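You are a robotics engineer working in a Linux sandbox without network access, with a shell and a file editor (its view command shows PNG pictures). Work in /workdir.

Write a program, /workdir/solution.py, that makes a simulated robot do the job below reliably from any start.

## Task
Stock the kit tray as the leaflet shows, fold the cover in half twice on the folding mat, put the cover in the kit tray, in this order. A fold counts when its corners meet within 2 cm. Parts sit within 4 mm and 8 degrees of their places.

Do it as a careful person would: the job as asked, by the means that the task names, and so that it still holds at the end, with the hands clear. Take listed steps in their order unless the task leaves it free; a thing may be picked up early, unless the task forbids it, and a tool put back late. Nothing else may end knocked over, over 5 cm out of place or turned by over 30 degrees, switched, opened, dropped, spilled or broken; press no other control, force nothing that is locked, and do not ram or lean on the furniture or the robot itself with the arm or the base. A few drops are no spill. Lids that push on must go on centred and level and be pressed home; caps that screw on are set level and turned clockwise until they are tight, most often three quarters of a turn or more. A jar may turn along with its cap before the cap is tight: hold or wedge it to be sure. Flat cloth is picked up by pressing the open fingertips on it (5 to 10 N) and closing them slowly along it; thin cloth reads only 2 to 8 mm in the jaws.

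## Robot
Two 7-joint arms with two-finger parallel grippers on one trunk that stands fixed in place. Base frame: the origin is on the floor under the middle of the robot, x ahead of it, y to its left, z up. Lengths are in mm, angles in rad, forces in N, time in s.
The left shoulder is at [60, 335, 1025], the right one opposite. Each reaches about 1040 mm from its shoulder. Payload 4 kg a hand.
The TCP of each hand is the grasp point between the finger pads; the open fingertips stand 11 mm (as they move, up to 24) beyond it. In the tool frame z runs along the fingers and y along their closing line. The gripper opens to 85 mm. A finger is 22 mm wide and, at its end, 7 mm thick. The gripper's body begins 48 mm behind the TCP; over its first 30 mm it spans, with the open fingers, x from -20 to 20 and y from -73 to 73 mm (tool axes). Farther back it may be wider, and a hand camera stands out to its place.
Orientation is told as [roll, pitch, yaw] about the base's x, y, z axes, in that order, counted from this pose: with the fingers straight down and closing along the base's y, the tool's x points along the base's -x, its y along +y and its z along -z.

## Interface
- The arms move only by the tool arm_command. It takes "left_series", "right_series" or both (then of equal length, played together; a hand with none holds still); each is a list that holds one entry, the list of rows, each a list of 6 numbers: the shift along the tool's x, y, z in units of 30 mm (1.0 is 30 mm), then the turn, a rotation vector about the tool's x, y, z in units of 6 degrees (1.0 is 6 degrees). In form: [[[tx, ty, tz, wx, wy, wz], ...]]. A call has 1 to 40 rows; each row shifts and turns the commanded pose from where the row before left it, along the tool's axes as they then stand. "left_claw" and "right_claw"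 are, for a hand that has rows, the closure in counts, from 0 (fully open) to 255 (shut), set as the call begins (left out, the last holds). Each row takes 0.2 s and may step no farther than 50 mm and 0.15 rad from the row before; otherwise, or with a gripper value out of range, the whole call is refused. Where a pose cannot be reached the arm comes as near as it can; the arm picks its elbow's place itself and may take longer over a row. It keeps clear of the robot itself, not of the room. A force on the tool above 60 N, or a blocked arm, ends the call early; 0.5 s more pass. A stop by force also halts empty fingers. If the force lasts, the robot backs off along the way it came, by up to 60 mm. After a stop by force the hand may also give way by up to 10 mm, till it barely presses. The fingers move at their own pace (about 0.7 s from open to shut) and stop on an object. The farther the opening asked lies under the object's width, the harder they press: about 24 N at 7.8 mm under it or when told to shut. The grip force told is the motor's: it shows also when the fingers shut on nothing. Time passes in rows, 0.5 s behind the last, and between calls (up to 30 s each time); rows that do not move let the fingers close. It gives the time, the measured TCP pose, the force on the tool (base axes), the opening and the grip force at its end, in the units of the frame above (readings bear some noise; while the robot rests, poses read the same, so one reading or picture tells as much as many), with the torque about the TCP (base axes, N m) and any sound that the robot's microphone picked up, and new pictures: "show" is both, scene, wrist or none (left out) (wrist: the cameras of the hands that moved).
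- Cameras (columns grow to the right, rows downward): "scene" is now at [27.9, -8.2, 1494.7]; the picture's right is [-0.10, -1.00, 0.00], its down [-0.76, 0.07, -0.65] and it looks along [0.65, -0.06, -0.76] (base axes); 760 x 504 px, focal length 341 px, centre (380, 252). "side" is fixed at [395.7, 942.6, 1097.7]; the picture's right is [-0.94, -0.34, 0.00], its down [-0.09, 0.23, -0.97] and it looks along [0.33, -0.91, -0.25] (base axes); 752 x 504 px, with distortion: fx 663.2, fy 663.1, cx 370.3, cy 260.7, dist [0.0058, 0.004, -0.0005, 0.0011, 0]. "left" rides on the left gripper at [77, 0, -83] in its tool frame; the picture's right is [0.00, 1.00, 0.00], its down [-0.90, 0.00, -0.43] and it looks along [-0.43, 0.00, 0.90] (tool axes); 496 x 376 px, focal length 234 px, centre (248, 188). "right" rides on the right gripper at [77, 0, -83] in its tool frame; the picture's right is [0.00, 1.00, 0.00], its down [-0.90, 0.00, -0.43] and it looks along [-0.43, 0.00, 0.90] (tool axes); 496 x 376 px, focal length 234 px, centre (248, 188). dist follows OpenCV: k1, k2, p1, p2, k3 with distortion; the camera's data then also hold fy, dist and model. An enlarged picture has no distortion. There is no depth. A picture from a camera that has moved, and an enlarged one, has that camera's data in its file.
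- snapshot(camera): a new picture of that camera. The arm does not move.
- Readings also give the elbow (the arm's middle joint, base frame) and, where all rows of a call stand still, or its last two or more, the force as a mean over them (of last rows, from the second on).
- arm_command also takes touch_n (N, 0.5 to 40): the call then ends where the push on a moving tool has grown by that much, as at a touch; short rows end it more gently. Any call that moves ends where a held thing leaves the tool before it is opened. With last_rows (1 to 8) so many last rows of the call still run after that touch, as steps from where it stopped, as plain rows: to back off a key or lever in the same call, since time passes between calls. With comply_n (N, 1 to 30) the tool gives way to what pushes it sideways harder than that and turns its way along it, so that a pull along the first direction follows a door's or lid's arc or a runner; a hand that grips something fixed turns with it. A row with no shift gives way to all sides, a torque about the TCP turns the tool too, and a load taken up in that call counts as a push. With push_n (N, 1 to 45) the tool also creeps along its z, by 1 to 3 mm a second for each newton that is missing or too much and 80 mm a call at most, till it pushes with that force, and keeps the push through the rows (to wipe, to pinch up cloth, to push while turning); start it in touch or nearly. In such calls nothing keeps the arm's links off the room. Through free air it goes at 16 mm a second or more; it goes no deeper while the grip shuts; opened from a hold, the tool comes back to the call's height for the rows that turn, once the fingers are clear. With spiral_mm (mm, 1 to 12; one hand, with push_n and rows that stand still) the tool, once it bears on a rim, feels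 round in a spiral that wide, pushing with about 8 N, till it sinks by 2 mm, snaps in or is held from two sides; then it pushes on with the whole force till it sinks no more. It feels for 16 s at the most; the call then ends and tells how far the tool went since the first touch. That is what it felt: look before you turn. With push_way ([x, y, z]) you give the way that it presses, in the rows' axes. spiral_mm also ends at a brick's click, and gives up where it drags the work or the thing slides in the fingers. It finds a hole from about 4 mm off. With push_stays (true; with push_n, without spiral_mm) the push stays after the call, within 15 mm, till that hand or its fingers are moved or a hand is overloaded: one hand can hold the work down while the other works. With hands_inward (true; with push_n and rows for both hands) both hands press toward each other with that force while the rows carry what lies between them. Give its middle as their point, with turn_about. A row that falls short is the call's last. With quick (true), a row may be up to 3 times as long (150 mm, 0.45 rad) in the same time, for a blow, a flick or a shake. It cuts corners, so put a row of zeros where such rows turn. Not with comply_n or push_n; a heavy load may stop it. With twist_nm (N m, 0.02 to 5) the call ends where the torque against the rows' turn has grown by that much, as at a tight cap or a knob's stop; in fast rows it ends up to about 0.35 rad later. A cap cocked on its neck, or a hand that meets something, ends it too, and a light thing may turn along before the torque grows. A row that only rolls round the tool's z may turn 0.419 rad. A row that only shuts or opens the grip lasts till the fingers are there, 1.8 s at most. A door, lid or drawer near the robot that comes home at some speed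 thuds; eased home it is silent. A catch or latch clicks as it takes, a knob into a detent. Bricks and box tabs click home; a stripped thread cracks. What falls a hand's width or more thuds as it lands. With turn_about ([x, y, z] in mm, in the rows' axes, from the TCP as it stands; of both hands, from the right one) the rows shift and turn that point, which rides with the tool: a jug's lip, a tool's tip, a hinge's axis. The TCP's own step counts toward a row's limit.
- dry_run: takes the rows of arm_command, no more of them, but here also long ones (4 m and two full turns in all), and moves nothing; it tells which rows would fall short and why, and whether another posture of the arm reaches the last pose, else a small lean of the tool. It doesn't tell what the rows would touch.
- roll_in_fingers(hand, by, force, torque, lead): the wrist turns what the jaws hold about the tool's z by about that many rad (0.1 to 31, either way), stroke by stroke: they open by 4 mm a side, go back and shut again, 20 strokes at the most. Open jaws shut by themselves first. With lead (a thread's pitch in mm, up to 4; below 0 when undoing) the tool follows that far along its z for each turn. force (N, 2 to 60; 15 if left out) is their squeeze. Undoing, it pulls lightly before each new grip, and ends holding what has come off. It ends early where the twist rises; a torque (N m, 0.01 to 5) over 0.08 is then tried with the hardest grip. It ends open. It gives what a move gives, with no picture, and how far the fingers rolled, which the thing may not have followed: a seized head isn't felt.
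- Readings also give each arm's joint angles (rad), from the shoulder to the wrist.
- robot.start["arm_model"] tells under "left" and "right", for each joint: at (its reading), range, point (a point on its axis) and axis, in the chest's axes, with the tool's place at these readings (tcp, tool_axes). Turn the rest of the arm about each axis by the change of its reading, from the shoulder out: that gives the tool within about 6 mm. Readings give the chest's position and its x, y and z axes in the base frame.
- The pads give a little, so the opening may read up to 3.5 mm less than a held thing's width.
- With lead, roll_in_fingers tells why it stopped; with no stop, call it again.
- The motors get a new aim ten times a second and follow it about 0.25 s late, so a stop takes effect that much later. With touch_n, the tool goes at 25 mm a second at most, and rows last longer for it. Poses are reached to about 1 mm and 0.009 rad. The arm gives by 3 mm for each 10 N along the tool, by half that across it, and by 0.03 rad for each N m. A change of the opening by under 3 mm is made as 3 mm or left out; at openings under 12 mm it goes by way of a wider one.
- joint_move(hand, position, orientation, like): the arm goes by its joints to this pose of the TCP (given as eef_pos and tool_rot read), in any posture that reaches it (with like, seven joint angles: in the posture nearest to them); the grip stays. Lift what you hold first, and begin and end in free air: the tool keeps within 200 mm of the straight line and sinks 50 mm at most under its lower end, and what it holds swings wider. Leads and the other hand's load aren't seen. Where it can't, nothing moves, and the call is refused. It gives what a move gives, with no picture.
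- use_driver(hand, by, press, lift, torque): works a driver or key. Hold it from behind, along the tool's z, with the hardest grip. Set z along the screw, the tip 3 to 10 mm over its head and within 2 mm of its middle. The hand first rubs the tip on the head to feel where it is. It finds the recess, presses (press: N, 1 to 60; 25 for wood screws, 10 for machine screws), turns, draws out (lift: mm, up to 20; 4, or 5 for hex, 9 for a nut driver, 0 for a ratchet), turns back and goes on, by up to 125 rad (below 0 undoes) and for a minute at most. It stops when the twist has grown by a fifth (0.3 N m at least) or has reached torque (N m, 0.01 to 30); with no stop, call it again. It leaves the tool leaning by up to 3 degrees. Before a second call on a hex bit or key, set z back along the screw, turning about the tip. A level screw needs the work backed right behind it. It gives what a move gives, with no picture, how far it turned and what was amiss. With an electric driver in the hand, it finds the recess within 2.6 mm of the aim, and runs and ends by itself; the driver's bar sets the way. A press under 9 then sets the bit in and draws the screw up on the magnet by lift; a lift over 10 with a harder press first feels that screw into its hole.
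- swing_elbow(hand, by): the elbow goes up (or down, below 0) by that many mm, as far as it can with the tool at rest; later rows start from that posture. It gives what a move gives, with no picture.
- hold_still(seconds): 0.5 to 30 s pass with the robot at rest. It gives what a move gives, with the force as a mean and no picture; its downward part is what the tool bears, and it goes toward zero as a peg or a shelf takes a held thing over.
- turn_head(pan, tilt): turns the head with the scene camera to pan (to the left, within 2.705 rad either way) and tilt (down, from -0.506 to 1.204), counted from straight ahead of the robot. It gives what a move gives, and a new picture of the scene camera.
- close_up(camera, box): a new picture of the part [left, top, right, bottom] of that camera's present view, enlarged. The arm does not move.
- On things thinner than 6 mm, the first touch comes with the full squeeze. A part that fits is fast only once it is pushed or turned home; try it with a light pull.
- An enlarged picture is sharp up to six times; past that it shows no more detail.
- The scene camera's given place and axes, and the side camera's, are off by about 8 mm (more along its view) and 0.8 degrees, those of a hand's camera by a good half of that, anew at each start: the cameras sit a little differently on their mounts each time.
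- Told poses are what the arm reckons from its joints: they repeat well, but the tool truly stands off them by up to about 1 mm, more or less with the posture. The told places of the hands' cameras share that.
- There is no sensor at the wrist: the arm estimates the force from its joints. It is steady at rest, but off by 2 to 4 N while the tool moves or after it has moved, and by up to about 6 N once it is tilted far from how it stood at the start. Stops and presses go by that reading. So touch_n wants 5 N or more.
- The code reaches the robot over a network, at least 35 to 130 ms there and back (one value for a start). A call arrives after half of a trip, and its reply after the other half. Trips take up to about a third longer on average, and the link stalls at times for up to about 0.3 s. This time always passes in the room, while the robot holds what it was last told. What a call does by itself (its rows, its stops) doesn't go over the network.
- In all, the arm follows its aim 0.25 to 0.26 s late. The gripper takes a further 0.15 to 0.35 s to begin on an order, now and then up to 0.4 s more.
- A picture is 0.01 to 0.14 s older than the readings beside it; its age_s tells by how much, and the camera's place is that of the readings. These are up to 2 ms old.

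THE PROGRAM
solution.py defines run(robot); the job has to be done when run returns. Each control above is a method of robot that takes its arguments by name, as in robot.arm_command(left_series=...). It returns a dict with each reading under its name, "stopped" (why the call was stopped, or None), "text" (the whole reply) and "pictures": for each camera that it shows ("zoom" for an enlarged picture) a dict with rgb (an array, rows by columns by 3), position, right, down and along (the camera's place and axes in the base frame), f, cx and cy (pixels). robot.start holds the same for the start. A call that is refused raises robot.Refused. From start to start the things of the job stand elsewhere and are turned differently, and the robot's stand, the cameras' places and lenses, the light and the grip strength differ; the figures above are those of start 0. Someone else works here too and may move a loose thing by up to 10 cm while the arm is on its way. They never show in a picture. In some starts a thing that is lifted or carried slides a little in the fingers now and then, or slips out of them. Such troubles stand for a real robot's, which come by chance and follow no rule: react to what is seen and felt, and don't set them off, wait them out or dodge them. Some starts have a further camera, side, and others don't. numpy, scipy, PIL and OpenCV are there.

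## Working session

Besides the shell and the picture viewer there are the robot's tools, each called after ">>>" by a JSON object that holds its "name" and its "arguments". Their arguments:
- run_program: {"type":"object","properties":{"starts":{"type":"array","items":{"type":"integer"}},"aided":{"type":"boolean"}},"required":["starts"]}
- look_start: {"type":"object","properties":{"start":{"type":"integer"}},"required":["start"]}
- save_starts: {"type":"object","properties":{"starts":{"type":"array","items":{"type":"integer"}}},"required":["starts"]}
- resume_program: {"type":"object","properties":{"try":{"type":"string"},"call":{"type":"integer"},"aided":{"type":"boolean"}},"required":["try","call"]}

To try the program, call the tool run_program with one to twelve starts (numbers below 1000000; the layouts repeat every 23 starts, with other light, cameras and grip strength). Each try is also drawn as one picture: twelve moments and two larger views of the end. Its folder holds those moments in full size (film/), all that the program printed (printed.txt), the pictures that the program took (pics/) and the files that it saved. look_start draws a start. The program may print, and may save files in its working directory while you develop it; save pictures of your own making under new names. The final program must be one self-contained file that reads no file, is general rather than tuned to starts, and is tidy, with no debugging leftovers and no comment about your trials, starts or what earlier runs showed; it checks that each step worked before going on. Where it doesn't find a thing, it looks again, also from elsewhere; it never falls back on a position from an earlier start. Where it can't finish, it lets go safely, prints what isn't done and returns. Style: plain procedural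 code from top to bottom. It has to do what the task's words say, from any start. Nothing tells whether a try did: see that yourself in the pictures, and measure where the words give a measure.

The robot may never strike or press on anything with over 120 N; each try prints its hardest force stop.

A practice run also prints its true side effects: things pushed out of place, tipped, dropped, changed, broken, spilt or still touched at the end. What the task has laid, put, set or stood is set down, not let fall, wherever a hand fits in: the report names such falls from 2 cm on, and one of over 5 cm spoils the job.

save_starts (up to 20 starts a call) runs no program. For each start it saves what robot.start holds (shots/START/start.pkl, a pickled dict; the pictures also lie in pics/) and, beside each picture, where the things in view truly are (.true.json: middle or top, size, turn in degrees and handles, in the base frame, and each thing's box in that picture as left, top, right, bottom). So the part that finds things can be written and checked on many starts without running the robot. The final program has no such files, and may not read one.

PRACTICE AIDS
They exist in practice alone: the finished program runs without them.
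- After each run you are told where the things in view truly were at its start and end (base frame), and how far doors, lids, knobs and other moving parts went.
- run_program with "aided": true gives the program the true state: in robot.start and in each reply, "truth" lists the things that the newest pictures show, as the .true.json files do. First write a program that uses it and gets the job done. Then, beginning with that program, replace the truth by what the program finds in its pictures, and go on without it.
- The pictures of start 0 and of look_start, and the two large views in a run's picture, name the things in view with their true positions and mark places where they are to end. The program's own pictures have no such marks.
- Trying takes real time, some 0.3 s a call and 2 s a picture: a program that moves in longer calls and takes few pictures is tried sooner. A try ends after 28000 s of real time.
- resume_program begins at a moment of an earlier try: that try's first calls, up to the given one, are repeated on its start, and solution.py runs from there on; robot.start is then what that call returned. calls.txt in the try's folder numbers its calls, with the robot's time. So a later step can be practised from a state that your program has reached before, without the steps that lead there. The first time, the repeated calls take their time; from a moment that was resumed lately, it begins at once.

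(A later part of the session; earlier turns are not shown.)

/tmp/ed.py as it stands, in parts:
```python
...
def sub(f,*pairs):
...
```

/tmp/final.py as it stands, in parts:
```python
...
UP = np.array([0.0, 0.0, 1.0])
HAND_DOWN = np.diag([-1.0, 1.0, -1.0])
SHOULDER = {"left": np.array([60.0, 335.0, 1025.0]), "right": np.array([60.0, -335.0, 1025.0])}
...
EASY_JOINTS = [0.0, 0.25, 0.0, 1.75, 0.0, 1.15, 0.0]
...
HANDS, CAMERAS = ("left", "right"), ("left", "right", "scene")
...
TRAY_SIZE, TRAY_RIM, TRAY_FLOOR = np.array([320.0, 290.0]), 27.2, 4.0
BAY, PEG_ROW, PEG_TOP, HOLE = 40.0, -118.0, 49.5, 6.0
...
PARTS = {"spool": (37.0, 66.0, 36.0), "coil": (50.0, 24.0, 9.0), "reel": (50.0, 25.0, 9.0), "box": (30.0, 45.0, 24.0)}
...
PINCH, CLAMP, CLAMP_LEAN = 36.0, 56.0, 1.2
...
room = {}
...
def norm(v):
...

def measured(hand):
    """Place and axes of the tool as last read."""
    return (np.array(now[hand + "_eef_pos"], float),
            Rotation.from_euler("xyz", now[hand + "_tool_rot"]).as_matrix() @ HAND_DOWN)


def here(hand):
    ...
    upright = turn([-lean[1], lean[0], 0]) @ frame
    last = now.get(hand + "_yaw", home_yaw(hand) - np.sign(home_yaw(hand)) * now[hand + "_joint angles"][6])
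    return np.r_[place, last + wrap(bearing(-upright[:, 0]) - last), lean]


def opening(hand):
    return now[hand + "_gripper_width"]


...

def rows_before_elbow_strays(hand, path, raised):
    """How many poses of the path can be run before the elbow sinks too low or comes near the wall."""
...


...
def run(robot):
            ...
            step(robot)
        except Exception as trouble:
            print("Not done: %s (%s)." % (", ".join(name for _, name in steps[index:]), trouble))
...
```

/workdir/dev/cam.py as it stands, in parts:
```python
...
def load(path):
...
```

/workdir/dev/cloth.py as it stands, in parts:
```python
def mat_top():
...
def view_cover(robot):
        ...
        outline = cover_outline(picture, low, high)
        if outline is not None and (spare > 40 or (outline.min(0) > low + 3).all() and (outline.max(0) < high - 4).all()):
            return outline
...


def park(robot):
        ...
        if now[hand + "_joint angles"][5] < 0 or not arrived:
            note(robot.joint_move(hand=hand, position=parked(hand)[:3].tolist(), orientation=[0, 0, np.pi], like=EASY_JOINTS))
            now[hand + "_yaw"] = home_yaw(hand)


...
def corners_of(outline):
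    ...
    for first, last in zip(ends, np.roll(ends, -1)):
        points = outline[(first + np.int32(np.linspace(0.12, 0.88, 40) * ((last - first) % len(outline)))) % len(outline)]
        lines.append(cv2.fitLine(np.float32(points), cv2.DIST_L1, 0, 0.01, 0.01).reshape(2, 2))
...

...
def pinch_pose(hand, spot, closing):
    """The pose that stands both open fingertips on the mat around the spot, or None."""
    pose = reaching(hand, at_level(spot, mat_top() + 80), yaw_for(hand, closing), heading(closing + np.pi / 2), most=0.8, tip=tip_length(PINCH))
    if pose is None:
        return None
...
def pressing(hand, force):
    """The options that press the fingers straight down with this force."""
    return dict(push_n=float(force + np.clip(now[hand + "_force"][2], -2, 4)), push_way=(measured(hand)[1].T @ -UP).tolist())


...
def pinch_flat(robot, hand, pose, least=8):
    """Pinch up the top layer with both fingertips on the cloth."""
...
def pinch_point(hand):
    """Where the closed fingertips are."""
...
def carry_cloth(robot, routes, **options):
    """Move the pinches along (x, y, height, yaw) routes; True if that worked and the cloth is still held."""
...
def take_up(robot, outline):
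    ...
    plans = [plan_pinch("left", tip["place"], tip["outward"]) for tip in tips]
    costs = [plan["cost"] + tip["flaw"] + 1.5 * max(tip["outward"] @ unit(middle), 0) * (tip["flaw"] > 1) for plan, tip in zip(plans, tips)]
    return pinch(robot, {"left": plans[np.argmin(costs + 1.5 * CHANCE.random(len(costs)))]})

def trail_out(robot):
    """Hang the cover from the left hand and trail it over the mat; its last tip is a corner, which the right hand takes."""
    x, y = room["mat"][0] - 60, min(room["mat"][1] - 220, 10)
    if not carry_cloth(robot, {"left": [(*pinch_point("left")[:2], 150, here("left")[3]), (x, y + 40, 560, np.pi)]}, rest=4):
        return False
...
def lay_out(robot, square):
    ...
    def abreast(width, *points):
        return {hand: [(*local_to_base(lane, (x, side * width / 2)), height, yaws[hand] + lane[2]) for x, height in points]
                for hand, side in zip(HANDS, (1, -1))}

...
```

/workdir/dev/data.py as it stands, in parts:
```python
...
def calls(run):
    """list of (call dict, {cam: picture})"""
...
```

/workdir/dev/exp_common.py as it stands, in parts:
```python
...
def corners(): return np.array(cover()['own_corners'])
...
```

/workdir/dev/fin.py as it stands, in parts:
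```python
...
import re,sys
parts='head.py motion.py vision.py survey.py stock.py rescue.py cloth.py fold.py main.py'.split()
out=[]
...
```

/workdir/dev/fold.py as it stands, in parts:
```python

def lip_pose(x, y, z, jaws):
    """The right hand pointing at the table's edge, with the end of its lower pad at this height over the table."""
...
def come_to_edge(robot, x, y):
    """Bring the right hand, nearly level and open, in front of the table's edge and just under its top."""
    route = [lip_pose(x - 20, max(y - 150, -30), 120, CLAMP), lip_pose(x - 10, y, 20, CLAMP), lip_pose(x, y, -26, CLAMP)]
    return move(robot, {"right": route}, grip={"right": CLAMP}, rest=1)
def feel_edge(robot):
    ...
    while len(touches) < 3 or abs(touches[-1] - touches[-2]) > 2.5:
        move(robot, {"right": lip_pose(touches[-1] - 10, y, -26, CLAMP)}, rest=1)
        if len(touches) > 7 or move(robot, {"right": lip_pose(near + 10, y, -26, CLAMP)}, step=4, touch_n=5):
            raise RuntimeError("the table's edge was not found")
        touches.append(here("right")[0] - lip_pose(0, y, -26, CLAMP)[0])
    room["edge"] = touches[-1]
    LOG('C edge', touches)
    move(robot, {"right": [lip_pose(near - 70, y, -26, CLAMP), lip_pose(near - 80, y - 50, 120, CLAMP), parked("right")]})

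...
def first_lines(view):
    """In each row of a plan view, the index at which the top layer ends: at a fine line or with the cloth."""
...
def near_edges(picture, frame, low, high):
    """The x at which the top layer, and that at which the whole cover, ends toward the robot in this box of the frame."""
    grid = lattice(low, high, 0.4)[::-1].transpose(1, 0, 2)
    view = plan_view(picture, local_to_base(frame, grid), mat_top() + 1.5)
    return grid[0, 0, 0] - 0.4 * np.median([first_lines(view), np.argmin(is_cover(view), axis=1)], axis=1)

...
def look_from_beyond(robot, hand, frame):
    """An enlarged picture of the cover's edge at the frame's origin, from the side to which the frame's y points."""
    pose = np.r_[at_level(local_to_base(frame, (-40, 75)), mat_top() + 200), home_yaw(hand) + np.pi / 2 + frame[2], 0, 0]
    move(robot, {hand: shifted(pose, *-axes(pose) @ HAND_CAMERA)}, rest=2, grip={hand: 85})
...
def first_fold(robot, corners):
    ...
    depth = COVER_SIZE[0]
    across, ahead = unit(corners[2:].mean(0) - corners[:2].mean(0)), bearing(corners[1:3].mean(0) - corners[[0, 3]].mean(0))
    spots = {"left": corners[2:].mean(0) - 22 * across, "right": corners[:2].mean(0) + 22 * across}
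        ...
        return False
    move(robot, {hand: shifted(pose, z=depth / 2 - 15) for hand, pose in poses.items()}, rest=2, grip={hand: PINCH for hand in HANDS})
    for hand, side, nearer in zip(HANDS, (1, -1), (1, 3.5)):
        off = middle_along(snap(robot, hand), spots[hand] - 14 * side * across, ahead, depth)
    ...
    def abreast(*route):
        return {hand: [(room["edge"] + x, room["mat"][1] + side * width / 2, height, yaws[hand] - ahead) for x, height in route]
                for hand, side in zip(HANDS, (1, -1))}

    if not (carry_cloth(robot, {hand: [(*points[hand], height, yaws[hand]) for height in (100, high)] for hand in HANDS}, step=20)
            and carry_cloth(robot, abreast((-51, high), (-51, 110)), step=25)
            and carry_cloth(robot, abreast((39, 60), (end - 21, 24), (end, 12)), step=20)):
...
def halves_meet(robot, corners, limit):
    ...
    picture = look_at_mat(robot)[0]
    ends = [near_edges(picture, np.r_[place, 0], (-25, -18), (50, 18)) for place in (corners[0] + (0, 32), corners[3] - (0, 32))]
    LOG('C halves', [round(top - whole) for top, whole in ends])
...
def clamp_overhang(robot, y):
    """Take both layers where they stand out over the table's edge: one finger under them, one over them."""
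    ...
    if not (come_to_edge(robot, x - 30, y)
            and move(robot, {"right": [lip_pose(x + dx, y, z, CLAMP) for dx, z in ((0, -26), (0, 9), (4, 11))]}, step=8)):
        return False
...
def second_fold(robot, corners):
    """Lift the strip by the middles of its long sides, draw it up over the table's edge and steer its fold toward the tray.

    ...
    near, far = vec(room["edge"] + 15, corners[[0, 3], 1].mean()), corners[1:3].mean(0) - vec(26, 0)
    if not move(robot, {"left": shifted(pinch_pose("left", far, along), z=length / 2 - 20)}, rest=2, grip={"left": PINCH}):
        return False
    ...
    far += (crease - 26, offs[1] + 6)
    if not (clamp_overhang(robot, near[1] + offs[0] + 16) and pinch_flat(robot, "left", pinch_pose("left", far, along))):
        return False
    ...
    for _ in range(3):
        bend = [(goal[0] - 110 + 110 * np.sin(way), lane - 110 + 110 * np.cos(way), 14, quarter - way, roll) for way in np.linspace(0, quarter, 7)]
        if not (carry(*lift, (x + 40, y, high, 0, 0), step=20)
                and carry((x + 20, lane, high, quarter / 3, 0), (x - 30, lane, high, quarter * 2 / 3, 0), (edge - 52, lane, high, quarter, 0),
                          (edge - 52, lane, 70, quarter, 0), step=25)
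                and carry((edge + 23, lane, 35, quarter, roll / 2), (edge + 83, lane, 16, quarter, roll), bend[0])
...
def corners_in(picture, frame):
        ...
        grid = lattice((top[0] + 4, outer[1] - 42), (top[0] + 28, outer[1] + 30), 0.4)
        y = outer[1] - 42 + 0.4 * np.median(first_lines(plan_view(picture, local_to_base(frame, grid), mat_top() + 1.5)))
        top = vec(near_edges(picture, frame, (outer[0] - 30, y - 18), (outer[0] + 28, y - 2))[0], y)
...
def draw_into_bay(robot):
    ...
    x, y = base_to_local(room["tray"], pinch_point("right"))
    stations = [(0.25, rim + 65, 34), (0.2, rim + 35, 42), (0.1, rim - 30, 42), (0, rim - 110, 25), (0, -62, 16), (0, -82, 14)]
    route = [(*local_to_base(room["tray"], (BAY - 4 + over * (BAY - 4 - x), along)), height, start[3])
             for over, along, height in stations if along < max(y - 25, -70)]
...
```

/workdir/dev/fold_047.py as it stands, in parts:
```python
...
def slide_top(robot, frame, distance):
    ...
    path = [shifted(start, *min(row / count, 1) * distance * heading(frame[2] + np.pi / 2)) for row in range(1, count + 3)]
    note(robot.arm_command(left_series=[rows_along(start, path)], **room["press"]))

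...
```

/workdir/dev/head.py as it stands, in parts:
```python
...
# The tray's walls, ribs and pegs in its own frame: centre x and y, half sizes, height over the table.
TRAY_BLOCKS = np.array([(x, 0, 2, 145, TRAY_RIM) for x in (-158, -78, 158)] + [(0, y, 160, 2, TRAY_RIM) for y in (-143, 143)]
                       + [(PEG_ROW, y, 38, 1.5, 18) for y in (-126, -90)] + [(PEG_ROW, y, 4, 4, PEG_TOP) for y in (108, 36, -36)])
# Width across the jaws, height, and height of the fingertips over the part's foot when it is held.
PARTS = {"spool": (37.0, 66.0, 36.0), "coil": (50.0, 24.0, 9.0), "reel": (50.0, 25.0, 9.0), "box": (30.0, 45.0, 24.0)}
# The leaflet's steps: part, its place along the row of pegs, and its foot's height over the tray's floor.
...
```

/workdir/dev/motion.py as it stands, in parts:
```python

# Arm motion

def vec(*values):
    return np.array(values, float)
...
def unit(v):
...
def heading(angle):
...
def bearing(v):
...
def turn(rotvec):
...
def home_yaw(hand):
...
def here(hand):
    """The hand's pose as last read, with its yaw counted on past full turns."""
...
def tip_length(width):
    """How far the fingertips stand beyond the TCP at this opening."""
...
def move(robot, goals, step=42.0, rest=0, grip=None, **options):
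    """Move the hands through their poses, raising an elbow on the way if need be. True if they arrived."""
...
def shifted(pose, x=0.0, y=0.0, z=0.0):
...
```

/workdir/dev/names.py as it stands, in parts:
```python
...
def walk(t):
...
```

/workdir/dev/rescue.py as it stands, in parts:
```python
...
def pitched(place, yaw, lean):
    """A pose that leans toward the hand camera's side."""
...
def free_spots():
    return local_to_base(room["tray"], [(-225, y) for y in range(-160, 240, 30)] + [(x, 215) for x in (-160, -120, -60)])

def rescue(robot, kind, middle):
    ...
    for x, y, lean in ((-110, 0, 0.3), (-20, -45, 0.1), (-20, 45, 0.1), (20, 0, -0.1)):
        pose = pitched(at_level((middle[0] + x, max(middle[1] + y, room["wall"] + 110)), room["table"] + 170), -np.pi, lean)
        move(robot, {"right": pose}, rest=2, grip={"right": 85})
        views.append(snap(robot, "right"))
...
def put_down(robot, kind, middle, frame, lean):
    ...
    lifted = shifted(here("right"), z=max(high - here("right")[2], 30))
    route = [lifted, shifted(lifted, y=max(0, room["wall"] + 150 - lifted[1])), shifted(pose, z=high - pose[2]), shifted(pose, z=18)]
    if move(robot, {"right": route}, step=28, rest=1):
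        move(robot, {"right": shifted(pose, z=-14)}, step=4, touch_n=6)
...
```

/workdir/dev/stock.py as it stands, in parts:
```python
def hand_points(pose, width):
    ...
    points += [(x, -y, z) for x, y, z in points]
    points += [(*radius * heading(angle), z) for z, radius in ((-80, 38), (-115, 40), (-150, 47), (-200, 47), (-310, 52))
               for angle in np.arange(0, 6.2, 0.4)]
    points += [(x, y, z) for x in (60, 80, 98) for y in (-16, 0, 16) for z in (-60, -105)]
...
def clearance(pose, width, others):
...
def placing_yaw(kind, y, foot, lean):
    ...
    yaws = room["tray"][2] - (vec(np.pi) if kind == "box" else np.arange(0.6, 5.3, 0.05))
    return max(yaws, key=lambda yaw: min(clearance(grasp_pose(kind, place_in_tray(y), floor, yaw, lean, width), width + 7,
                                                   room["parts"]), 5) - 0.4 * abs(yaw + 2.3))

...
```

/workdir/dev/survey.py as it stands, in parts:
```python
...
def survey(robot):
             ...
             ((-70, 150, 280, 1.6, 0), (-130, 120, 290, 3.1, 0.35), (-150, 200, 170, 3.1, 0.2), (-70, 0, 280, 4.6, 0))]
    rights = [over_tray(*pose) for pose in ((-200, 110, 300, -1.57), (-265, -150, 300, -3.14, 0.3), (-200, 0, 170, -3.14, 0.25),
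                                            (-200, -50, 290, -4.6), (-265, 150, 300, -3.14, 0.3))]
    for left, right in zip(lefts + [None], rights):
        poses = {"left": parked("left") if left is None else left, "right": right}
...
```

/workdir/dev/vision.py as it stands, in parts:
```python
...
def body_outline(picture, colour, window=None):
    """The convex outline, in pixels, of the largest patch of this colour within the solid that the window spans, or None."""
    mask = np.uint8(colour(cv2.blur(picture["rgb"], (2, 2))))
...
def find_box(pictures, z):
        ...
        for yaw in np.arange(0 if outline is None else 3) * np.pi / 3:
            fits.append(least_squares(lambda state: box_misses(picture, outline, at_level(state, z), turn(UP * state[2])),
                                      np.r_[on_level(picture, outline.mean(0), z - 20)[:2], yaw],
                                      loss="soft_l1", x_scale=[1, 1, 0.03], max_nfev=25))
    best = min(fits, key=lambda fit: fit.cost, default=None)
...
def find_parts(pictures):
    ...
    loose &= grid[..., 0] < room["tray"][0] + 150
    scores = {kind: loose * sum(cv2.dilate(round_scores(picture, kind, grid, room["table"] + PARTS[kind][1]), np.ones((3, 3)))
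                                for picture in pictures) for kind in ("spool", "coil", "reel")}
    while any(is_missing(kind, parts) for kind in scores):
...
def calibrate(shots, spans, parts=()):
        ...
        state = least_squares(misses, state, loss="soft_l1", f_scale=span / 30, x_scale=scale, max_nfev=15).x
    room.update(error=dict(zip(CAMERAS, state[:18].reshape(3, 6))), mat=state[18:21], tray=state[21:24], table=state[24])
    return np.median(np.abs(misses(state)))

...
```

```bash
cd /workdir/dev; cat > /tmp/e3.py <<'E'
import sys; sys.path.insert(0,'/tmp')
from ed import *
sub('motion.py','# Arm motion\n\ndef vec','# ---- Moving the arms\n\ndef vec')
for f,t in dict(vision='Reading the pictures',survey='Finding the things',stock='Putting a part in its place',rescue='Setting up fallen parts, and stocking the whole tray',cloth='Handling the cover and spreading it out',fold='Folding the cover and stowing it',main='The whole job').items():
    s=open('/workdir/dev/%s.py'%f).read(); assert s.startswith('\n\ndef ')
    open('/workdir/dev/%s.py'%f,'w').write('\n\n# ---- %s\n\n'%t+s[2:])
sub('head.py','''TRAY_BLOCKS = np.array([(x, 0, 2, 145, TRAY_RIM) for x in (-158, -78, 158)] + [(0, y, 160, 2, TRAY_RIM) for y in (-143, 143)]
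                       + [(PEG_ROW, y, 38, 1.5, 18) for y in (-126, -90)] + [(PEG_ROW, y, 4, 4, PEG_TOP) for y in (108, 36, -36)])''',
'''TRAY_BLOCKS = np.array([(x, 0, 2, 145, TRAY_RIM) for x in (-158, -78, 158)]
                       + [(0, y, 160, 2, TRAY_RIM) for y in (-143, 143)]
                       + [(PEG_ROW, y, 38, 1.5, 18) for y in (-126, -90)]
                       + [(PEG_ROW, y, 4, 4, PEG_TOP) for y in (108, 36, -36)])''')
sub('vision.py','"""The convex outline, in pixels, of the largest patch of this colour within the solid that the window spans, or None."""',
'"""The convex outline in pixels of the largest patch of this colour, within the window\'s solid; or None."""',
'''            fits.append(least_squares(lambda state: box_misses(picture, outline, at_level(state, z), turn(UP * state[2])),
                                      np.r_[on_level(picture, outline.mean(0), z - 20)[:2], yaw],
                                      loss="soft_l1", x_scale=[1, 1, 0.03], max_nfev=25))''',
'''            guess = np.r_[on_level(picture, outline.mean(0), z - 20)[:2], yaw]
            fits.append(least_squares(lambda s: box_misses(picture, outline, at_level(s, z), turn(UP * s[2])), guess,
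                                      loss="soft_l1", x_scale=[1, 1, 0.03], max_nfev=25))''',
'''    scores = {kind: loose * sum(cv2.dilate(round_scores(picture, kind, grid, room["table"] + PARTS[kind][1]), np.ones((3, 3)))
                                for picture in pictures) for kind in ("spool", "coil", "reel")}''',
'''    tops = {kind: room["table"] + PARTS[kind][1] for kind in ("spool", "coil", "reel")}
    scores = {kind: loose * sum(cv2.dilate(round_scores(picture, kind, grid, top), np.ones((3, 3)))
                                for picture in pictures) for kind, top in tops.items()}''',
'''reshape(3, 6))), mat=state[18:21], tray=state[21:24], table=state[24])''','''reshape(3, 6))),
                mat=state[18:21], tray=state[21:24], table=state[24])''')
sub('survey.py','''    rights = [over_tray(*pose) for pose in ((-200, 110, 300, -1.57), (-265, -150, 300, -3.14, 0.3), (-200, 0, 170, -3.14, 0.25),
                                            (-200, -50, 290, -4.6), (-265, 150, 300, -3.14, 0.3))]''',
'''    rights = [over_tray(*pose) for pose in ((-200, 110, 300, -1.57), (-265, -150, 300, -3.14, 0.3),
                                            (-200, 0, 170, -3.14, 0.25), (-200, -50, 290, -4.6),
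                                            (-265, 150, 300, -3.14, 0.3))]''')
sub('stock.py','''    points += [(*radius * heading(angle), z) for z, radius in ((-80, 38), (-115, 40), (-150, 47), (-200, 47), (-310, 52))
               for angle in np.arange(0, 6.2, 0.4)]''','''    wrist = (-80, 38), (-115, 40), (-150, 47), (-200, 47), (-310, 52)
    points += [(*radius * heading(angle), z) for z, radius in wrist for angle in np.arange(0, 6.2, 0.4)]''',
'''    return max(yaws, key=lambda yaw: min(clearance(grasp_pose(kind, place_in_tray(y), floor, yaw, lean, width), width + 7,
                                                   room["parts"]), 5) - 0.4 * abs(yaw + 2.3))''',
'''    poses = [grasp_pose(kind, place_in_tray(y), floor, yaw, lean, width) for yaw in yaws]
    gaps = [min(clearance(pose, width + 7, room["parts"]), 5) for pose in poses]
    return yaws[np.argmax(gaps - 0.4 * abs(yaws + 2.3))]''')
sub('rescue.py','''    return local_to_base(room["tray"], [(-225, y) for y in range(-160, 240, 30)] + [(x, 215) for x in (-160, -120, -60)])''',
'''    spots = [(-225, y) for y in range(-160, 240, 30)] + [(x, 215) for x in (-160, -120, -60)]
    return local_to_base(room["tray"], spots)''',
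'''        pose = pitched(at_level((middle[0] + x, max(middle[1] + y, room["wall"] + 110)), room["table"] + 170), -np.pi, lean)
        move(robot, {"right": pose}, rest=2, grip={"right": 85})''',
'''        place = vec(middle[0] + x, max(middle[1] + y, room["wall"] + 110), room["table"] + 170)
        move(robot, {"right": pitched(place, -np.pi, lean)}, rest=2, grip={"right": 85})''',
'''room["wall"] + 150 - lifted[1])), shifted(pose, z=high - pose[2]), shifted(pose, z=18)]''','''room["wall"] + 150 - lifted[1])),
             shifted(pose, z=high - pose[2]), shifted(pose, z=18)]''')
sub('cloth.py','''        if outline is not None and (spare > 40 or (outline.min(0) > low + 3).all() and (outline.max(0) < high - 4).all()):''',
'''        if outline is not None and (spare > 40 or ((outline > low + 3) & (outline < high - 4)).all()):''',
'''position=parked(hand)[:3].tolist(), orientation=[0, 0, np.pi], like=EASY_JOINTS))''','''position=parked(hand)[:3].tolist(), orientation=[0, 0, np.pi],
                                  like=EASY_JOINTS))''',
'''        points = outline[(first + np.int32(np.linspace(0.12, 0.88, 40) * ((last - first) % len(outline)))) % len(outline)]''',
'''        steps = np.int32(np.linspace(0.12, 0.88, 40) * ((last - first) % len(outline)))
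        points = outline[(first + steps) % len(outline)]''',
'''heading(closing + np.pi / 2), most=0.8, tip=tip_length(PINCH))''','''heading(closing + np.pi / 2),
                    most=0.8, tip=tip_length(PINCH))''',
'''-2, 4)), push_way=''','''-2, 4)),
                push_way=''',
'''* (tip["flaw"] > 1) for plan, tip in zip(plans, tips)]''','''* (tip["flaw"] > 1)
             for plan, tip in zip(plans, tips)]''',
'"""Hang the cover from the left hand and trail it over the mat; its last tip is a corner, which the right hand takes."""',
'"""Hang the cover from the left hand and trail it over the mat; the right hand takes its last tip, a corner."""',
'''    if not carry_cloth(robot, {"left": [(*pinch_point("left")[:2], 150, here("left")[3]), (x, y + 40, 560, np.pi)]}, rest=4):''',
'''    route = [(*pinch_point("left")[:2], 150, here("left")[3]), (x, y + 40, 560, np.pi)]
    if not carry_cloth(robot, {"left": route}, rest=4):''',
'''yaws[hand] + lane[2]) for x, height in points]
                for hand, side''','''yaws[hand] + lane[2])
                       for x, height in points] for hand, side''')
sub('fold.py','''    route = [lip_pose(x - 20, max(y - 150, -30), 120, CLAMP), lip_pose(x - 10, y, 20, CLAMP), lip_pose(x, y, -26, CLAMP)]''',
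'''    route = [lip_pose(x - 20, max(y - 150, -30), 120), lip_pose(x - 10, y, 20), lip_pose(x, y, -26)]''',
'def lip_pose(x, y, z, jaws):','def lip_pose(x, y, z, jaws=CLAMP):',
'lip_pose(touches[-1] - 10, y, -26, CLAMP)','lip_pose(touches[-1] - 10, y, -26)','lip_pose(near + 10, y, -26, CLAMP)','lip_pose(near + 10, y, -26)',
'lip_pose(0, y, -26, CLAMP)','lip_pose(0, y, -26)','lip_pose(near - 70, y, -26, CLAMP), lip_pose(near - 80, y - 50, 120, CLAMP)','lip_pose(near - 70, y, -26), lip_pose(near - 80, y - 50, 120)',
'lip_pose(x + dx, y, z, CLAMP)','lip_pose(x + dx, y, z)',
'"""The x at which the top layer, and that at which the whole cover, ends toward the robot in this box of the frame."""',
'"""The x at which the top layer ends toward the robot in this box of the frame, and that of the whole cover."""',
'''    pose = np.r_[at_level(local_to_base(frame, (-40, 75)), mat_top() + 200), home_yaw(hand) + np.pi / 2 + frame[2], 0, 0]''',
'''    lens = at_level(local_to_base(frame, (-40, 75)), mat_top() + 200)
    pose = np.r_[lens, home_yaw(hand) + np.pi / 2 + frame[2], 0, 0]''',
'''    across, ahead = unit(corners[2:].mean(0) - corners[:2].mean(0)), bearing(corners[1:3].mean(0) - corners[[0, 3]].mean(0))''',
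'''    across = unit(corners[2:].mean(0) - corners[:2].mean(0))
    ahead = bearing(corners[1:3].mean(0) - corners[[0, 3]].mean(0))''',
'''    move(robot, {hand: shifted(pose, z=depth / 2 - 15) for hand, pose in poses.items()}, rest=2, grip={hand: PINCH for hand in HANDS})''',
'''    move(robot, {hand: shifted(pose, z=depth / 2 - 15) for hand, pose in poses.items()}, rest=2,
         grip={hand: PINCH for hand in HANDS})''',
'''yaws[hand] - ahead) for x, height in route]
                for hand, side in zip(HANDS, (1, -1))}

    if not (carry_cloth(robot, {hand: [(*points[hand], height, yaws[hand]) for height in (100, high)] for hand in HANDS}, step=20)''',
'''yaws[hand] - ahead)
                       for x, height in route] for hand, side in zip(HANDS, (1, -1))}

    lifts = {hand: [(*points[hand], height, yaws[hand]) for height in (100, high)] for hand in HANDS}
    if not (carry_cloth(robot, lifts, step=20)''',
'''    ends = [near_edges(picture, np.r_[place, 0], (-25, -18), (50, 18)) for place in (corners[0] + (0, 32), corners[3] - (0, 32))]''',
'''    places = corners[0] + (0, 32), corners[3] - (0, 32)
    ends = [near_edges(picture, np.r_[place, 0], (-25, -18), (50, 18)) for place in places]''',
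'"""Lift the strip by the middles of its long sides, draw it up over the table\'s edge and steer its fold toward the tray.',
'"""Lift the strip by the middles of its long sides, draw it up over the table\'s edge and steer it toward the tray.',
'''    if not move(robot, {"left": shifted(pinch_pose("left", far, along), z=length / 2 - 20)}, rest=2, grip={"left": PINCH}):''',
'''    pose = pinch_pose("left", far, along)
    if pose is None or not move(robot, {"left": shifted(pose, z=length / 2 - 20)}, rest=2, grip={"left": PINCH}):''',
'''    if not (clamp_overhang(robot, near[1] + offs[0] + 16) and pinch_flat(robot, "left", pinch_pose("left", far, along))):''',
'''    pose = pinch_pose("left", far, along)
    if pose is None or not (clamp_overhang(robot, near[1] + offs[0] + 16) and pinch_flat(robot, "left", pose)):''',
'''14, quarter - way, roll) for way in np.linspace(0, quarter, 7)]''','''14, quarter - way, roll)
                for way in np.linspace(0, quarter, 7)]''',
'''quarter * 2 / 3, 0), (edge - 52, lane, high, quarter, 0),
                          (edge - 52''','''quarter * 2 / 3, 0),
                          (edge - 52, lane, high, quarter, 0), (edge - 52''',
'''        y = outer[1] - 42 + 0.4 * np.median(first_lines(plan_view(picture, local_to_base(frame, grid), mat_top() + 1.5)))''',
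'''        view = plan_view(picture, local_to_base(frame, grid), mat_top() + 1.5)
        y = outer[1] - 42 + 0.4 * np.median(first_lines(view))''',
'''(0.1, rim - 30, 42), (0, rim - 110, 25)''','''(0.1, rim - 30, 42),
                (0, rim - 110, 25)''')
E
python /tmp/e3.py; python fin.py /tmp/final.py; python names.py /tmp/final.py | grep -v "unused local"; awk 'length>120 {print FNR": "$0}' /tmp/final.py; for f in head motion vision survey stock rescue cloth fold main; do diff <(python - <<E
import ast
t=ast.parse(open('v055/$f.py').read())
for n in ast.walk(t):
    if isinstance(n,(ast.FunctionDef,ast.Module)) and ast.get_docstring(n): n.body=n.body[1:]
print(ast.unparse(t))
E
) <(python - <<E
import ast
t=ast.parse(open('$f.py').read())
for n in ast.walk(t):
    if isinstance(n,(ast.FunctionDef,ast.Module)) and ast.get_docstring(n): n.body=n.body[1:]
print(ast.unparse(t))
E
) | grep '^[<>]' | cut -c1-200 > /tmp/diff_$f.txt; done; wc -l /tmp/diff_*; cat t_resc3.py
```

```text
unused globals ['run']
   37 /tmp/diff_cloth.txt
   59 /tmp/diff_fold.txt
    2 /tmp/diff_head.txt
   23 /tmp/diff_main.txt
    3 /tmp/diff_motion.txt
   72 /tmp/diff_rescue.txt
    7 /tmp/diff_stock.txt
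   22 /tmp/diff_survey.txt
   17 /tmp/diff_vision.txt
  242 total
from t_resc2 import *
F=[];Ls=[]
def show(run,ns,kind,stocked,near=True):
    C=setup(run); V=[g['developed']('right',C[k][1]['right']) for k in ns]
    g['room']['stocked']=g['KIT'][:stocked]
    T={}
    for k in ns:
        for t in C[k][0]['truth']:
            if t['name'].split()[-1] in g['PARTS']: T[tuple(t['centre'])]=t
    tray=g['room']['tray']
    g['room']['parts']=[(t['name'].split()[-1],np.r_[t['centre'][:2],0]) for t in T.values() if t['tilt']<5 and g['outside'](tray,g['TRAY_SIZE'],np.array(t['centre']))>0]
    t=max((t for t in T.values() if t['name'].endswith(kind)),key=lambda t:t['tilt'])
    out=[]; bo=g['body_outline']
    def spy(p,*a):
        o=bo(p,*a); out.append(o); return o
    g['body_outline']=spy; f=g['find_fallen'](V,kind,np.array(t['centre']) if near else None); g['body_outline']=bo
    print(run,kind,t['centre'],t['tilt'],f and (f[0],f[1][:,2]))
    for v,o in zip(V,out):
        im=np.ascontiguousarray(np.uint8(v['rgb'].clip(0,255))[...,::-1]); c=g['project'](v,np.array(t['centre'])).astype(int)
        if o is not None: cv2.polylines(im,[np.int32(o)],True,(255,0,255),1)
        im=cv2.getRectSubPix(im,(110,110),tuple(map(float,c))); F.append(cv2.resize(im,(165,165))); Ls.append('')
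if __name__=='__main__':
  for run in ('045_start48','045_start49'):
    C,S=sets(run); n=S[0][1]; show(run,range(n-6,n+1,2),'spool',0)
  show('045_start48',(129,131,133,135),'coil',2,False); show('045_start48',(137,139,141,143),'coil',2)
  show('045_start49',(99,101,103,105),'coil',1,False); show('045_start62',(148,150,152,154),'coil',1,False)
  sheet(F,'/tmp/a.png',8,1.0,labels=Ls)
```

```bash
cd /workdir/dev; ls ../runs/055_start165 | head; head -c 600 ../runs/055_start165/calls.txt; cat t_resc2.py t_view.py | head -70; cat /tmp/diff_fold.txt /tmp/diff_cloth.txt /tmp/diff_rescue.txt | grep '^>' 
```

```text
calls.jsonl
calls.txt
film
film.png
log.txt
pics
printed.txt
solution.py
1 1.6 s turn_head
2 5.0 s arm_command
3 5.1 s snapshot
4 5.2 s snapshot
5 9.0 s arm_command
6 9.0 s snapshot
7 9.1 s snapshot
8 11.1 s arm_command
9 11.1 s snapshot
10 11.2 s snapshot
11 14.8 s arm_command
12 14.8 s snapshot
13 14.9 s snapshot
14 18.7 s arm_command
15 18.8 s snapshot
16 18.8 s snapshot
17 26.4 s arm_command
18 26.5 s snapshot
19 28.5 s arm_command
20 28.6 s snapshot
21 29.7 s arm_command
22 29.8 s snapshot
23 31.9 s arm_command
24 33.8 s arm_command
25 33.9 s snapshot
26 33.9 s close_up
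27 36.6 s arm_command
28 36.6 s snapshot
29 36.7 s close_up
30 37.7 s arm_command
31 40.9 sfrom t_resc import *
import re
g['LOG']=lambda *a:None
def sets(run):
    C=setup(run); L=open('/workdir/runs/%s/log.txt'%run).read().split('\n'); out=[]
    for i,l in enumerate(L):
        m=re.match(r'fallen (spool|coil|reel|box) ',l)
        if m:
            n=max(int(x.split()[0][1:]) for x in L[:i] if x.startswith('#'))+1
            if all(k in C for k in range(n-14,n+1,2)): out.append((m.group(1),n))
    return C,out
if __name__=='__main__':
  D=[]
  for run in sorted(glob.glob('/workdir/runs/045*')):
    run=run.split('/')[-1]; C,S=sets(run)
    for kind,n in S:
        if kind!='spool': continue
        V=[g['developed']('right',C[k][1]['right']) for k in range(n-6,n+1,2)]
        t=[t for k in range(n-6,n+1,2) for t in C[k][0]['truth'] if t['name'].endswith(kind)][-1]
        D.append((dict(g['room']),V,t))
  for th in ((2,2),(1.5,3),(1,2)):
    g['THREAD']=th; o=[]
    for room,V,t in D:
        g['room'].update(room,parts=[],stocked=[]); f=g['find_fallen'](V,'spool',np.array(t['centre']))
        o.append('-' if f is None else '%.0f/%+.0f'%(np.linalg.norm(f[0]-t['centre']),np.degrees(np.arccos(abs(f[1][2,2])))-min(t['tilt'],180-t['tilt'])))
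    print(th,*o)
# dataset of packet corner views
from data import *
import re,pickle,ast
def room_of(run):
    txt=open(run+'/log.txt').read()
    i=txt.rfind('ROOM'); s=txt[i+5:]; 
    # parse up to matching brace
    d=0
    for k,ch in enumerate(s):
        d+=ch=='{'; d-=ch=='}'
        if d==0 and k>0: break
    return eval(s[:k+1],{'array':np.array,'np':np,'float32':np.float32})
def views(run):
    C={c['n']:(c,p) for c,p in calls(run)}
    out=[]
    for l in open(run+'/log.txt'):
        m=re.match(r'C view #(\d+) (\w+) (\w+) (\[.*?\]) (\(.*?\)) (\S+) (\S+) (\[.*\])',l)
        if m:
            n=int(m[1]); c,p=C[n]; c0,p0=C[n-1]
            cov=[t for t in (c0['truth'] or [])+(c['truth'] or []) if t['name']=='cover']
            out.append(dict(run=run,n=n,hand=m[3],frame=np.array(eval(m[4])),spot=eval(m[5]),zoom=p['zoom'],full=p0[m[3]],corners=np.array(cov[0]['own_corners'])[eval(m[8])],cover=cov[0]))
    return out
if __name__=='__main__':
    D=[]
    for run in sorted(glob.glob('/workdir/runs/050_*')):
        R=room_of(run)
        for v in views(run): v['room']=R; D.append(v)
    pickle.dump(D,open('/tmp/views.pkl','wb')); print(len(D)); print(D[0]['cover']); print(D[0]['zoom']['rgb'].shape, D[0]['zoom']['f']); print(D[0]['room'])
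> def lip_pose(x, y, z, jaws=CLAMP):
>     route = [lip_pose(x - 20, max(y - 150, -30), 120), lip_pose(x - 10, y, 20), lip_pose(x, y, -26)]
>         move(robot, {'right': lip_pose(touches[-1] - 10, y, -26)}, rest=1)
>         if len(touches) > 7 or move(robot, {'right': lip_pose(near + 10, y, -26)}, step=4, touch_n=5):
>         touches.append(here('right')[0] - lip_pose(0, y, -26)[0])
>     move(robot, {'right': [lip_pose(near - 70, y, -26), lip_pose(near - 80, y - 50, 120), parked('right')]})
>     lens = at_level(local_to_base(frame, (-40, 75)), mat_top() + 200)
>     pose = np.r_[lens, home_yaw(hand) + np.pi / 2 + frame[2], 0, 0]
>     across = unit(corners[2:].mean(0) - corners[:2].mean(0))
>     ahead = bearing(corners[1:3].mean(0) - corners[[0, 3]].mean(0))
>     for hand, side, nearer in zip(HANDS, (1, -1), (1, 3.5)):
>         poses[hand][:2] += (off - nearer) * heading(ahead)
>     lifts = {hand: [(*points[hand], height, yaws[hand]) for height in (100, high)] for hand in HANDS}
>     if not (carry_cloth(robot, lifts, step=20) and carry_cloth(robot, abreast((-51, high), (-51, 110)), step=25) and carry_cloth(robot, abreast((39, 60), (end - 21, 24), (end, 12)), step=20)):
>     places = (corners[0] + (0, 32), corners[3] - (0, 32))
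>     ends = [near_edges(picture, np.r_[place, 0], (-25, -18), (50, 18)) for place in places]
>     return all((top - whole < limit - 6 for top, whole in ends))
>     if not (come_to_edge(robot, x - 30, y) and move(robot, {'right': [lip_pose(x + dx, y, z) for dx, z in ((0, -26), (0, 9), (4, 11))]}, step=8)):
>     pose = pinch_pose('left', far, along)
>     if pose is None or not move(robot, {'left': shifted(pose, z=length / 2 - 20)}, rest=2, grip={'left': PINCH}):
>     far += (crease - 26, offs[1] + 6)
>     pose = pinch_pose('left', far, along)
>     if pose is None or not (clamp_overhang(robot, near[1] + offs[0] + 16) and pinch_flat(robot, 'left', pose)):
>             lean = (1.0 if roll else 1.25) * heading(way)
>             pose = np.r_[vec(x, y) - half * heading(way), mat_top() + height + 2, way - quarter - roll, lean]
>         reached = all((pose is not None for pose in goals['left'])) and move(robot, goals, step=step)
>         return reached and all(map(grips_cloth, HANDS))
>     for _ in range(3):
>         DELTA('laid %d roll %.2f lead %.0f' % (_, roll, lead))
>         if -11 < lead < 19:
>         view = plan_view(picture, local_to_base(frame, grid), mat_top() + 1.5)
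>         y = outer[1] - 42 + 0.4 * np.median(first_lines(view))
>     if not (is_rectangle(outline, COVER_SIZE / (2, 1)) and halves_meet(robot, corners, limit)):
>         return None
>     if not second_fold(robot, corners):
>     yellow = (tint(rgb, 0, 2) > 0.2 - 0.1 * glare) & (tint(rgb, 1, 2) > 0.14 - 0.05 * glare)
>     return yellow & (abs(tint(rgb, 0, 1) - 0.09) < 0.19)
>     yellow = cv2.morphologyEx(yellow, cv2.MORPH_OPEN, np.ones((3, 3)))
>     contours = cv2.findContours(yellow, cv2.RETR_EXTERNAL, cv2.CHAIN_APPROX_NONE)[0]
>     region = at_level([low, high, (low[0], high[1]), (high[0], low[1])], mat_top())
>     return (zoom_on(robot, 'scene', room['scene'], region), low, high)
>         if outline is not None and (spare > 40 or ((outline > low + 3) & (outline < high - 4)).all()):
>         steps = np.int32(np.linspace(0.12, 0.88, 40) * ((last - first) % len(outline)))
>         points = outline[(first + steps) % len(outline)]
>     yellow = cv2.morphologyEx(np.uint8(yellow), cv2.MORPH_OPEN, np.ones((3, 3)))
>     count, labels, stats, _ = cv2.connectedComponentsWithStats(yellow)
>     if pose is None or not move(robot, {hand: shifted(pose, z=80)}, grip={hand: PINCH}):
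>         return False
>     return pinch_flat(robot, hand, pose, 6.5)
>     poses = {hand: skimming(hand, place) for hand, place in places.items()}
>     if not (move(robot, poses, step=10) and all(map(grips_cloth, places))):
>             route = ((*point[:2], 350), (x, y - 60, 480), (x, y - 60, 400), (x, y + 60, 30))
>             carry_cloth(robot, {hand: [(*station, yaw) for station in route]})
>     route = [(*pinch_point('left')[:2], 150, here('left')[3]), (x, y + 40, 560, np.pi)]
>     if not carry_cloth(robot, {'left': route}, rest=4):
>     laid = all(map(grips_cloth, HANDS)) and lay_down(robot, places, 36 * heading(lane[2]), 5)
>     return list(places.values()) if laid else None
>     for _ in range(18):
>         TAG('spread', _)
>     parts = [(kind, frame, 0) for kind, frame in room['parts']]
>     parts += [(kind, place_in_tray(y), TRAY_FLOOR + foot) for kind, y, foot in room['stocked']]
>     return [(kind, at_level(frame, room['table'] + foot + PARTS[kind][1] / 2)) for kind, frame, foot in parts]
>     if kind == 'box':
>         return picture
>     hidden = [block(room['mat'], MAT_SIZE + 8, 40)]
>     if kind != 'spool':
>         hidden += [middle + solid(name, (-2, -1)) for name, middle in known_parts() if name != 'box']
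>     if kind == 'reel':
>         hidden.append(block(room['tray'], TRAY_SIZE + 6, TRAY_RIM + 1))
>     return blacked(dict(picture, rgb=picture['rgb'] * on_table[..., None]), hidden)
> def find_fallen(pictures, kind, near=None):
>     colour = dict(spool=is_thread, coil=is_webbing, reel=is_pale, box=is_red)[kind]
>     pictures = [showing_only(picture, kind) for picture in pictures]
>     middle = np.median([on_level(picture, outline.mean(0), room['table'] + 25) for picture, outline in seen], axis=0)
>     fits = [least_squares(misses, np.r_[middle, 0, 0, 0], args=(frame,), loss='cauchy', f_scale=1.5, x_scale=[1] * 3 + [0.03] * 3, max_nfev=30) for frame in frames]
>     fit, frame = min(zip(fits, frames), key=lambda entry: entry[0].cost)
> def reached_from_above(pose):
>     return within_reach('right', pose) and within_reach('right', shifted(pose, z=90))
> 
>     best, leans = ((np.inf, None), (0, 0.3, -0.3, -0.6, -0.75, 0.8, 0.95))
>         for lean, along, depth, spare in product(leans, (0, -9, 9, -18, 18), (6, 0, -6), (18, 9)):
>                 if -0.85 < last < 1 and cost < best[0] and reached_from_above(pose):
>     spots = [(-225, y) for y in range(-160, 240, 30)] + [(x, 215) for x in (-160, -120, -60)]
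>     return local_to_base(room['tray'], spots)
>         place = vec(middle[0] + x, max(middle[1] + y, room['wall'] + 110), room['table'] + 170)
>         move(robot, {'right': pitched(place, -np.pi, lean)}, rest=2, grip={'right': 85})
>         if reached_from_above(pose):
>             gap = min(clearance(pose, opening('right') + 10, room['parts']), 8)
>             way = abs(yaw - here('right')[3]) + norm(spot - here('right')[:2]) / 60
>             options.append((space / 4 + 3 * gap - way + 12 * (handy if kind == 'box' else abs(handy)), pose))
>         middle = held['top'] - held['axes'][:, 2] * PARTS[held['kind']][1] / 2
>         put_down(robot, held['kind'], middle, held['axes'], held['lean'])
>                 fallen = is_missing(kind, room['parts']) and find_fallen(views, kind)
```

```bash
cd /workdir/dev; cat > t_replay.py <<'E'
# smoke test of a build: kinematic fake robot that shows the pictures of a recorded try in their order
from data import *
import pickle,re,traceback,time
from scipy.spatial.transform import Rotation
src=open(sys.argv[1]).read().replace('except Exception as trouble:','except RuntimeError as trouble:')
g={}; exec(compile(src,'final','exec'),g)
run='/workdir/runs/'+sys.argv[2]
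C=calls(run); start=pickle.load(open(sorted(glob.glob('/workdir/shots/*/start.pkl'))[0],'rb'))
class R:
    class Refused(Exception): pass
    def __init__(s):
        s.i=1; s.start=dict(start,pictures={k:C[0][1][k] for k in ('left','right','scene')}); s.r={k:v for k,v in start.items() if k!='pictures'}; s.seen=set()
    def pic(s,cam):
        c,p=C[s.i]; s.i+=1
        assert cam in c['cams'],(cam,c['cams'],c['n'],c['tag'])
        for k,v in c['now'].items():
            if not k.endswith('_yaw'): s.r[k]=v
        return dict(s.r,stopped=None,pictures={cam:p[cam]})
    def snapshot(s,camera): return s.pic(camera)
    def close_up(s,camera,box): return s.pic('zoom')
    def turn_head(s,**k): return s.pic('scene')
    def swing_elbow(s,**k): return dict(s.r,stopped=None)
    def joint_move(s,hand,position,**k):
        s.r[hand+'_eef_pos']=position; s.r[hand+'_tool_rot']=[0,0,np.pi]; s.r[hand+'_joint angles']=k['like']; return dict(s.r,stopped=None)
    def arm_command(s,**k):
        stop=None
        for h in ('left','right'):
            if h+'_series' not in k: continue
            p,F=g['measured'](h); rows=k[h+'_series'][0]; assert 1<=len(rows)<=40
            for n,row in enumerate(rows):
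                assert np.linalg.norm(row[:3])*30<=50 and np.radians(np.linalg.norm(row[3:])*6)<=0.15,row
                p=p+F@row[:3]*30; F=F@Rotation.from_rotvec(np.radians(np.array(row[3:])*6)).as_matrix()
                if k.get('touch_n')==5 and ('left_series' in k and n>=5 or 'left_series' not in k and p[0]-g['lip_pose'](0,0,-26)[0]>489): stop='touch'; break
            s.r[h+'_eef_pos']=p.tolist(); s.r[h+'_tool_rot']=Rotation.from_matrix(F@g['HAND_DOWN']).as_euler('xyz').tolist()
            if h+'_claw' in k:
                w=85*(1-k[h+'_claw']/255); st=len(g['room']['stocked'])
                s.r[h+'_gripper_width']=max(w,2.4 if st==6 else g['PARTS'][g['KIT'][st][0]][0]-2)
        return dict(s.r,stopped=stop)
g['rows_before_elbow_strays']=lambda h,p,r:len(p)
import types
used=set()
def tr(f,e,a):
    if f.f_code.co_filename=='final': used.add(f.f_code.co_name)
sys.setprofile(tr)
r=R()
try: g['run'](r); print('ended',r.i,len(C))
except Exception as e: print(run,'at',r.i,len(C),C[min(r.i,len(C)-1)][0]['tag'],traceback.format_exc()[-700:])
sys.setprofile(None)
print('not called',[k for k,v in g.items() if isinstance(v,types.FunctionType) and v.__code__.co_filename=='final' and k not in used])
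E
sed -i "s/^    def pic(s,cam):/    def pic(s,cam):\n        while C[s.i][0]['n'] in SKIP: s.i+=1/; s/^class R:/SKIP={int(m) for m in re.findall(r'^C (?:flat|strip|packet|tidy) #(\\\\d+)',open(run+'\/log.txt').read(),re.M)}\nclass R:/" t_replay.py
for s in 165 168 161 159; do (OMP_NUM_THREADS=1 timeout 280 python t_replay.py /tmp/final.py 055_start$s > /tmp/rep$s.txt 2>&1 &) ; done; sleep 45; tail -n 14 /tmp/rep1*.txt; nproc
```

```text
==> /tmp/rep159.txt <==
ended 99 99
not called ['arm_frames', 'follow', 'elbow_sag', 'is_thread', 'look_down', 'look_again', 'label_is_upright', 'block', 'showing_only', 'find_fallen', 'pitched', 'reached_from_above', 'ways_to_grip', 'plan_rescue', 'free_spots', 'rescue', 'put_down', 'empty_hand', 'fetch_back']

==> /tmp/rep161.txt <==
  File "final", line 1559, in spread_cover
  File "final", line 1242, in see_cover
  File "final", line 1223, in view_cover
  File "final", line 1217, in look_at_mat
  File "final", line 279, in zoom_on
  File "/workdir/dev/t_replay.py", line 22, in close_up
    def close_up(s,camera,box): return s.pic('zoom')
                                       ~~~~~^^^^^^^^
  File "/workdir/dev/t_replay.py", line 17, in pic
    assert cam in c['cams'],(cam,c['cams'],c['n'],c['tag'])
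           ^^^^^^^^^^^^^^^^
AssertionError: ('zoom', ['right'], 174, 'spread 1')

not called ['arm_frames', 'follow', 'elbow_sag', 'is_thread', 'pixel_hull', 'look_down', 'look_again', 'label_is_upright', 'known_parts', 'block', 'blacked', 'showing_only', 'find_fallen', 'pitched', 'reached_from_above', 'ways_to_grip', 'plan_rescue', 'free_spots', 'rescue', 'put_down', 'empty_hand', 'corner_frame', 'pinch_flat', 'pinch_top', 'give_up_hold', 'ends_along', 'middle_along', 'first_lines', 'near_edges', 'loose_tips', 'look_from_beyond', 'first_fold', 'halves_meet', 'top_lead', 'clamp_overhang', 'second_fold', 'corners_in', 'span_of', 'pull_top', 'match_corners', 'pinch_fold', 'draw_into_bay', 'see_packet', 'stow_cover', 'fetch_back', 'stand_down']

==> /tmp/rep165.txt <==
  File "final", line 1566, in spread_cover
  File "final", line 1463, in take_up
  File "final", line 1396, in pinch
  File "final", line 1378, in pinch_once
  File "final", line 270, in snap
  File "/workdir/dev/t_replay.py", line 21, in snapshot
    def snapshot(s,camera): return s.pic(camera)
                                   ~~~~~^^^^^^^^
  File "/workdir/dev/t_replay.py", line 17, in pic
    assert cam in c['cams'],(cam,c['cams'],c['n'],c['tag'])
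           ^^^^^^^^^^^^^^^^
AssertionError: ('left', ['right'], 186, 'spread 1')

not called ['arm_frames', 'follow', 'elbow_sag', 'is_thread', 'pixel_hull', 'label_is_upright', 'known_parts', 'block', 'blacked', 'showing_only', 'find_fallen', 'pitched', 'reached_from_above', 'ways_to_grip', 'plan_rescue', 'free_spots', 'rescue', 'put_down', 'corner_frame', 'pinch_flat', 'pinch_top', 'give_up_hold', 'ends_along', 'middle_along', 'first_lines', 'near_edges', 'loose_tips', 'look_from_beyond', 'first_fold', 'halves_meet', 'top_lead', 'clamp_overhang', 'second_fold', 'corners_in', 'span_of', 'pull_top', 'match_corners', 'pinch_fold', 'draw_into_bay', 'see_packet', 'stow_cover', 'fetch_back', 'stand_down']

==> /tmp/rep168.txt <==
  File "final", line 1559, in spread_cover
  File "final", line 1242, in see_cover
  File "final", line 1223, in view_cover
  File "final", line 1217, in look_at_mat
  File "final", line 279, in zoom_on
  File "/workdir/dev/t_replay.py", line 22, in close_up
    def close_up(s,camera,box): return s.pic('zoom')
                                       ~~~~~^^^^^^^^
  File "/workdir/dev/t_replay.py", line 17, in pic
    assert cam in c['cams'],(cam,c['cams'],c['n'],c['tag'])
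           ^^^^^^^^^^^^^^^^
AssertionError: ('zoom', ['right'], 155, 'spread 0')

not called ['arm_frames', 'follow', 'elbow_sag', 'is_thread', 'pixel_hull', 'look_down', 'look_again', 'label_is_upright', 'known_parts', 'block', 'blacked', 'showing_only', 'find_fallen', 'pitched', 'reached_from_above', 'ways_to_grip', 'plan_rescue', 'free_spots', 'rescue', 'put_down', 'empty_hand', 'corner_frame', 'arms_gap', 'pinch_flat', 'pinch_top', 'give_up_hold', 'edge_doubt', 'take_edge', 'ends_along', 'middle_along', 'first_lines', 'near_edges', 'loose_tips', 'look_from_beyond', 'first_fold', 'halves_meet', 'top_lead', 'clamp_overhang', 'second_fold', 'corners_in', 'span_of', 'pull_top', 'match_corners', 'pinch_fold', 'draw_into_bay', 'see_packet', 'stow_cover', 'fetch_back', 'stand_down']
2
```

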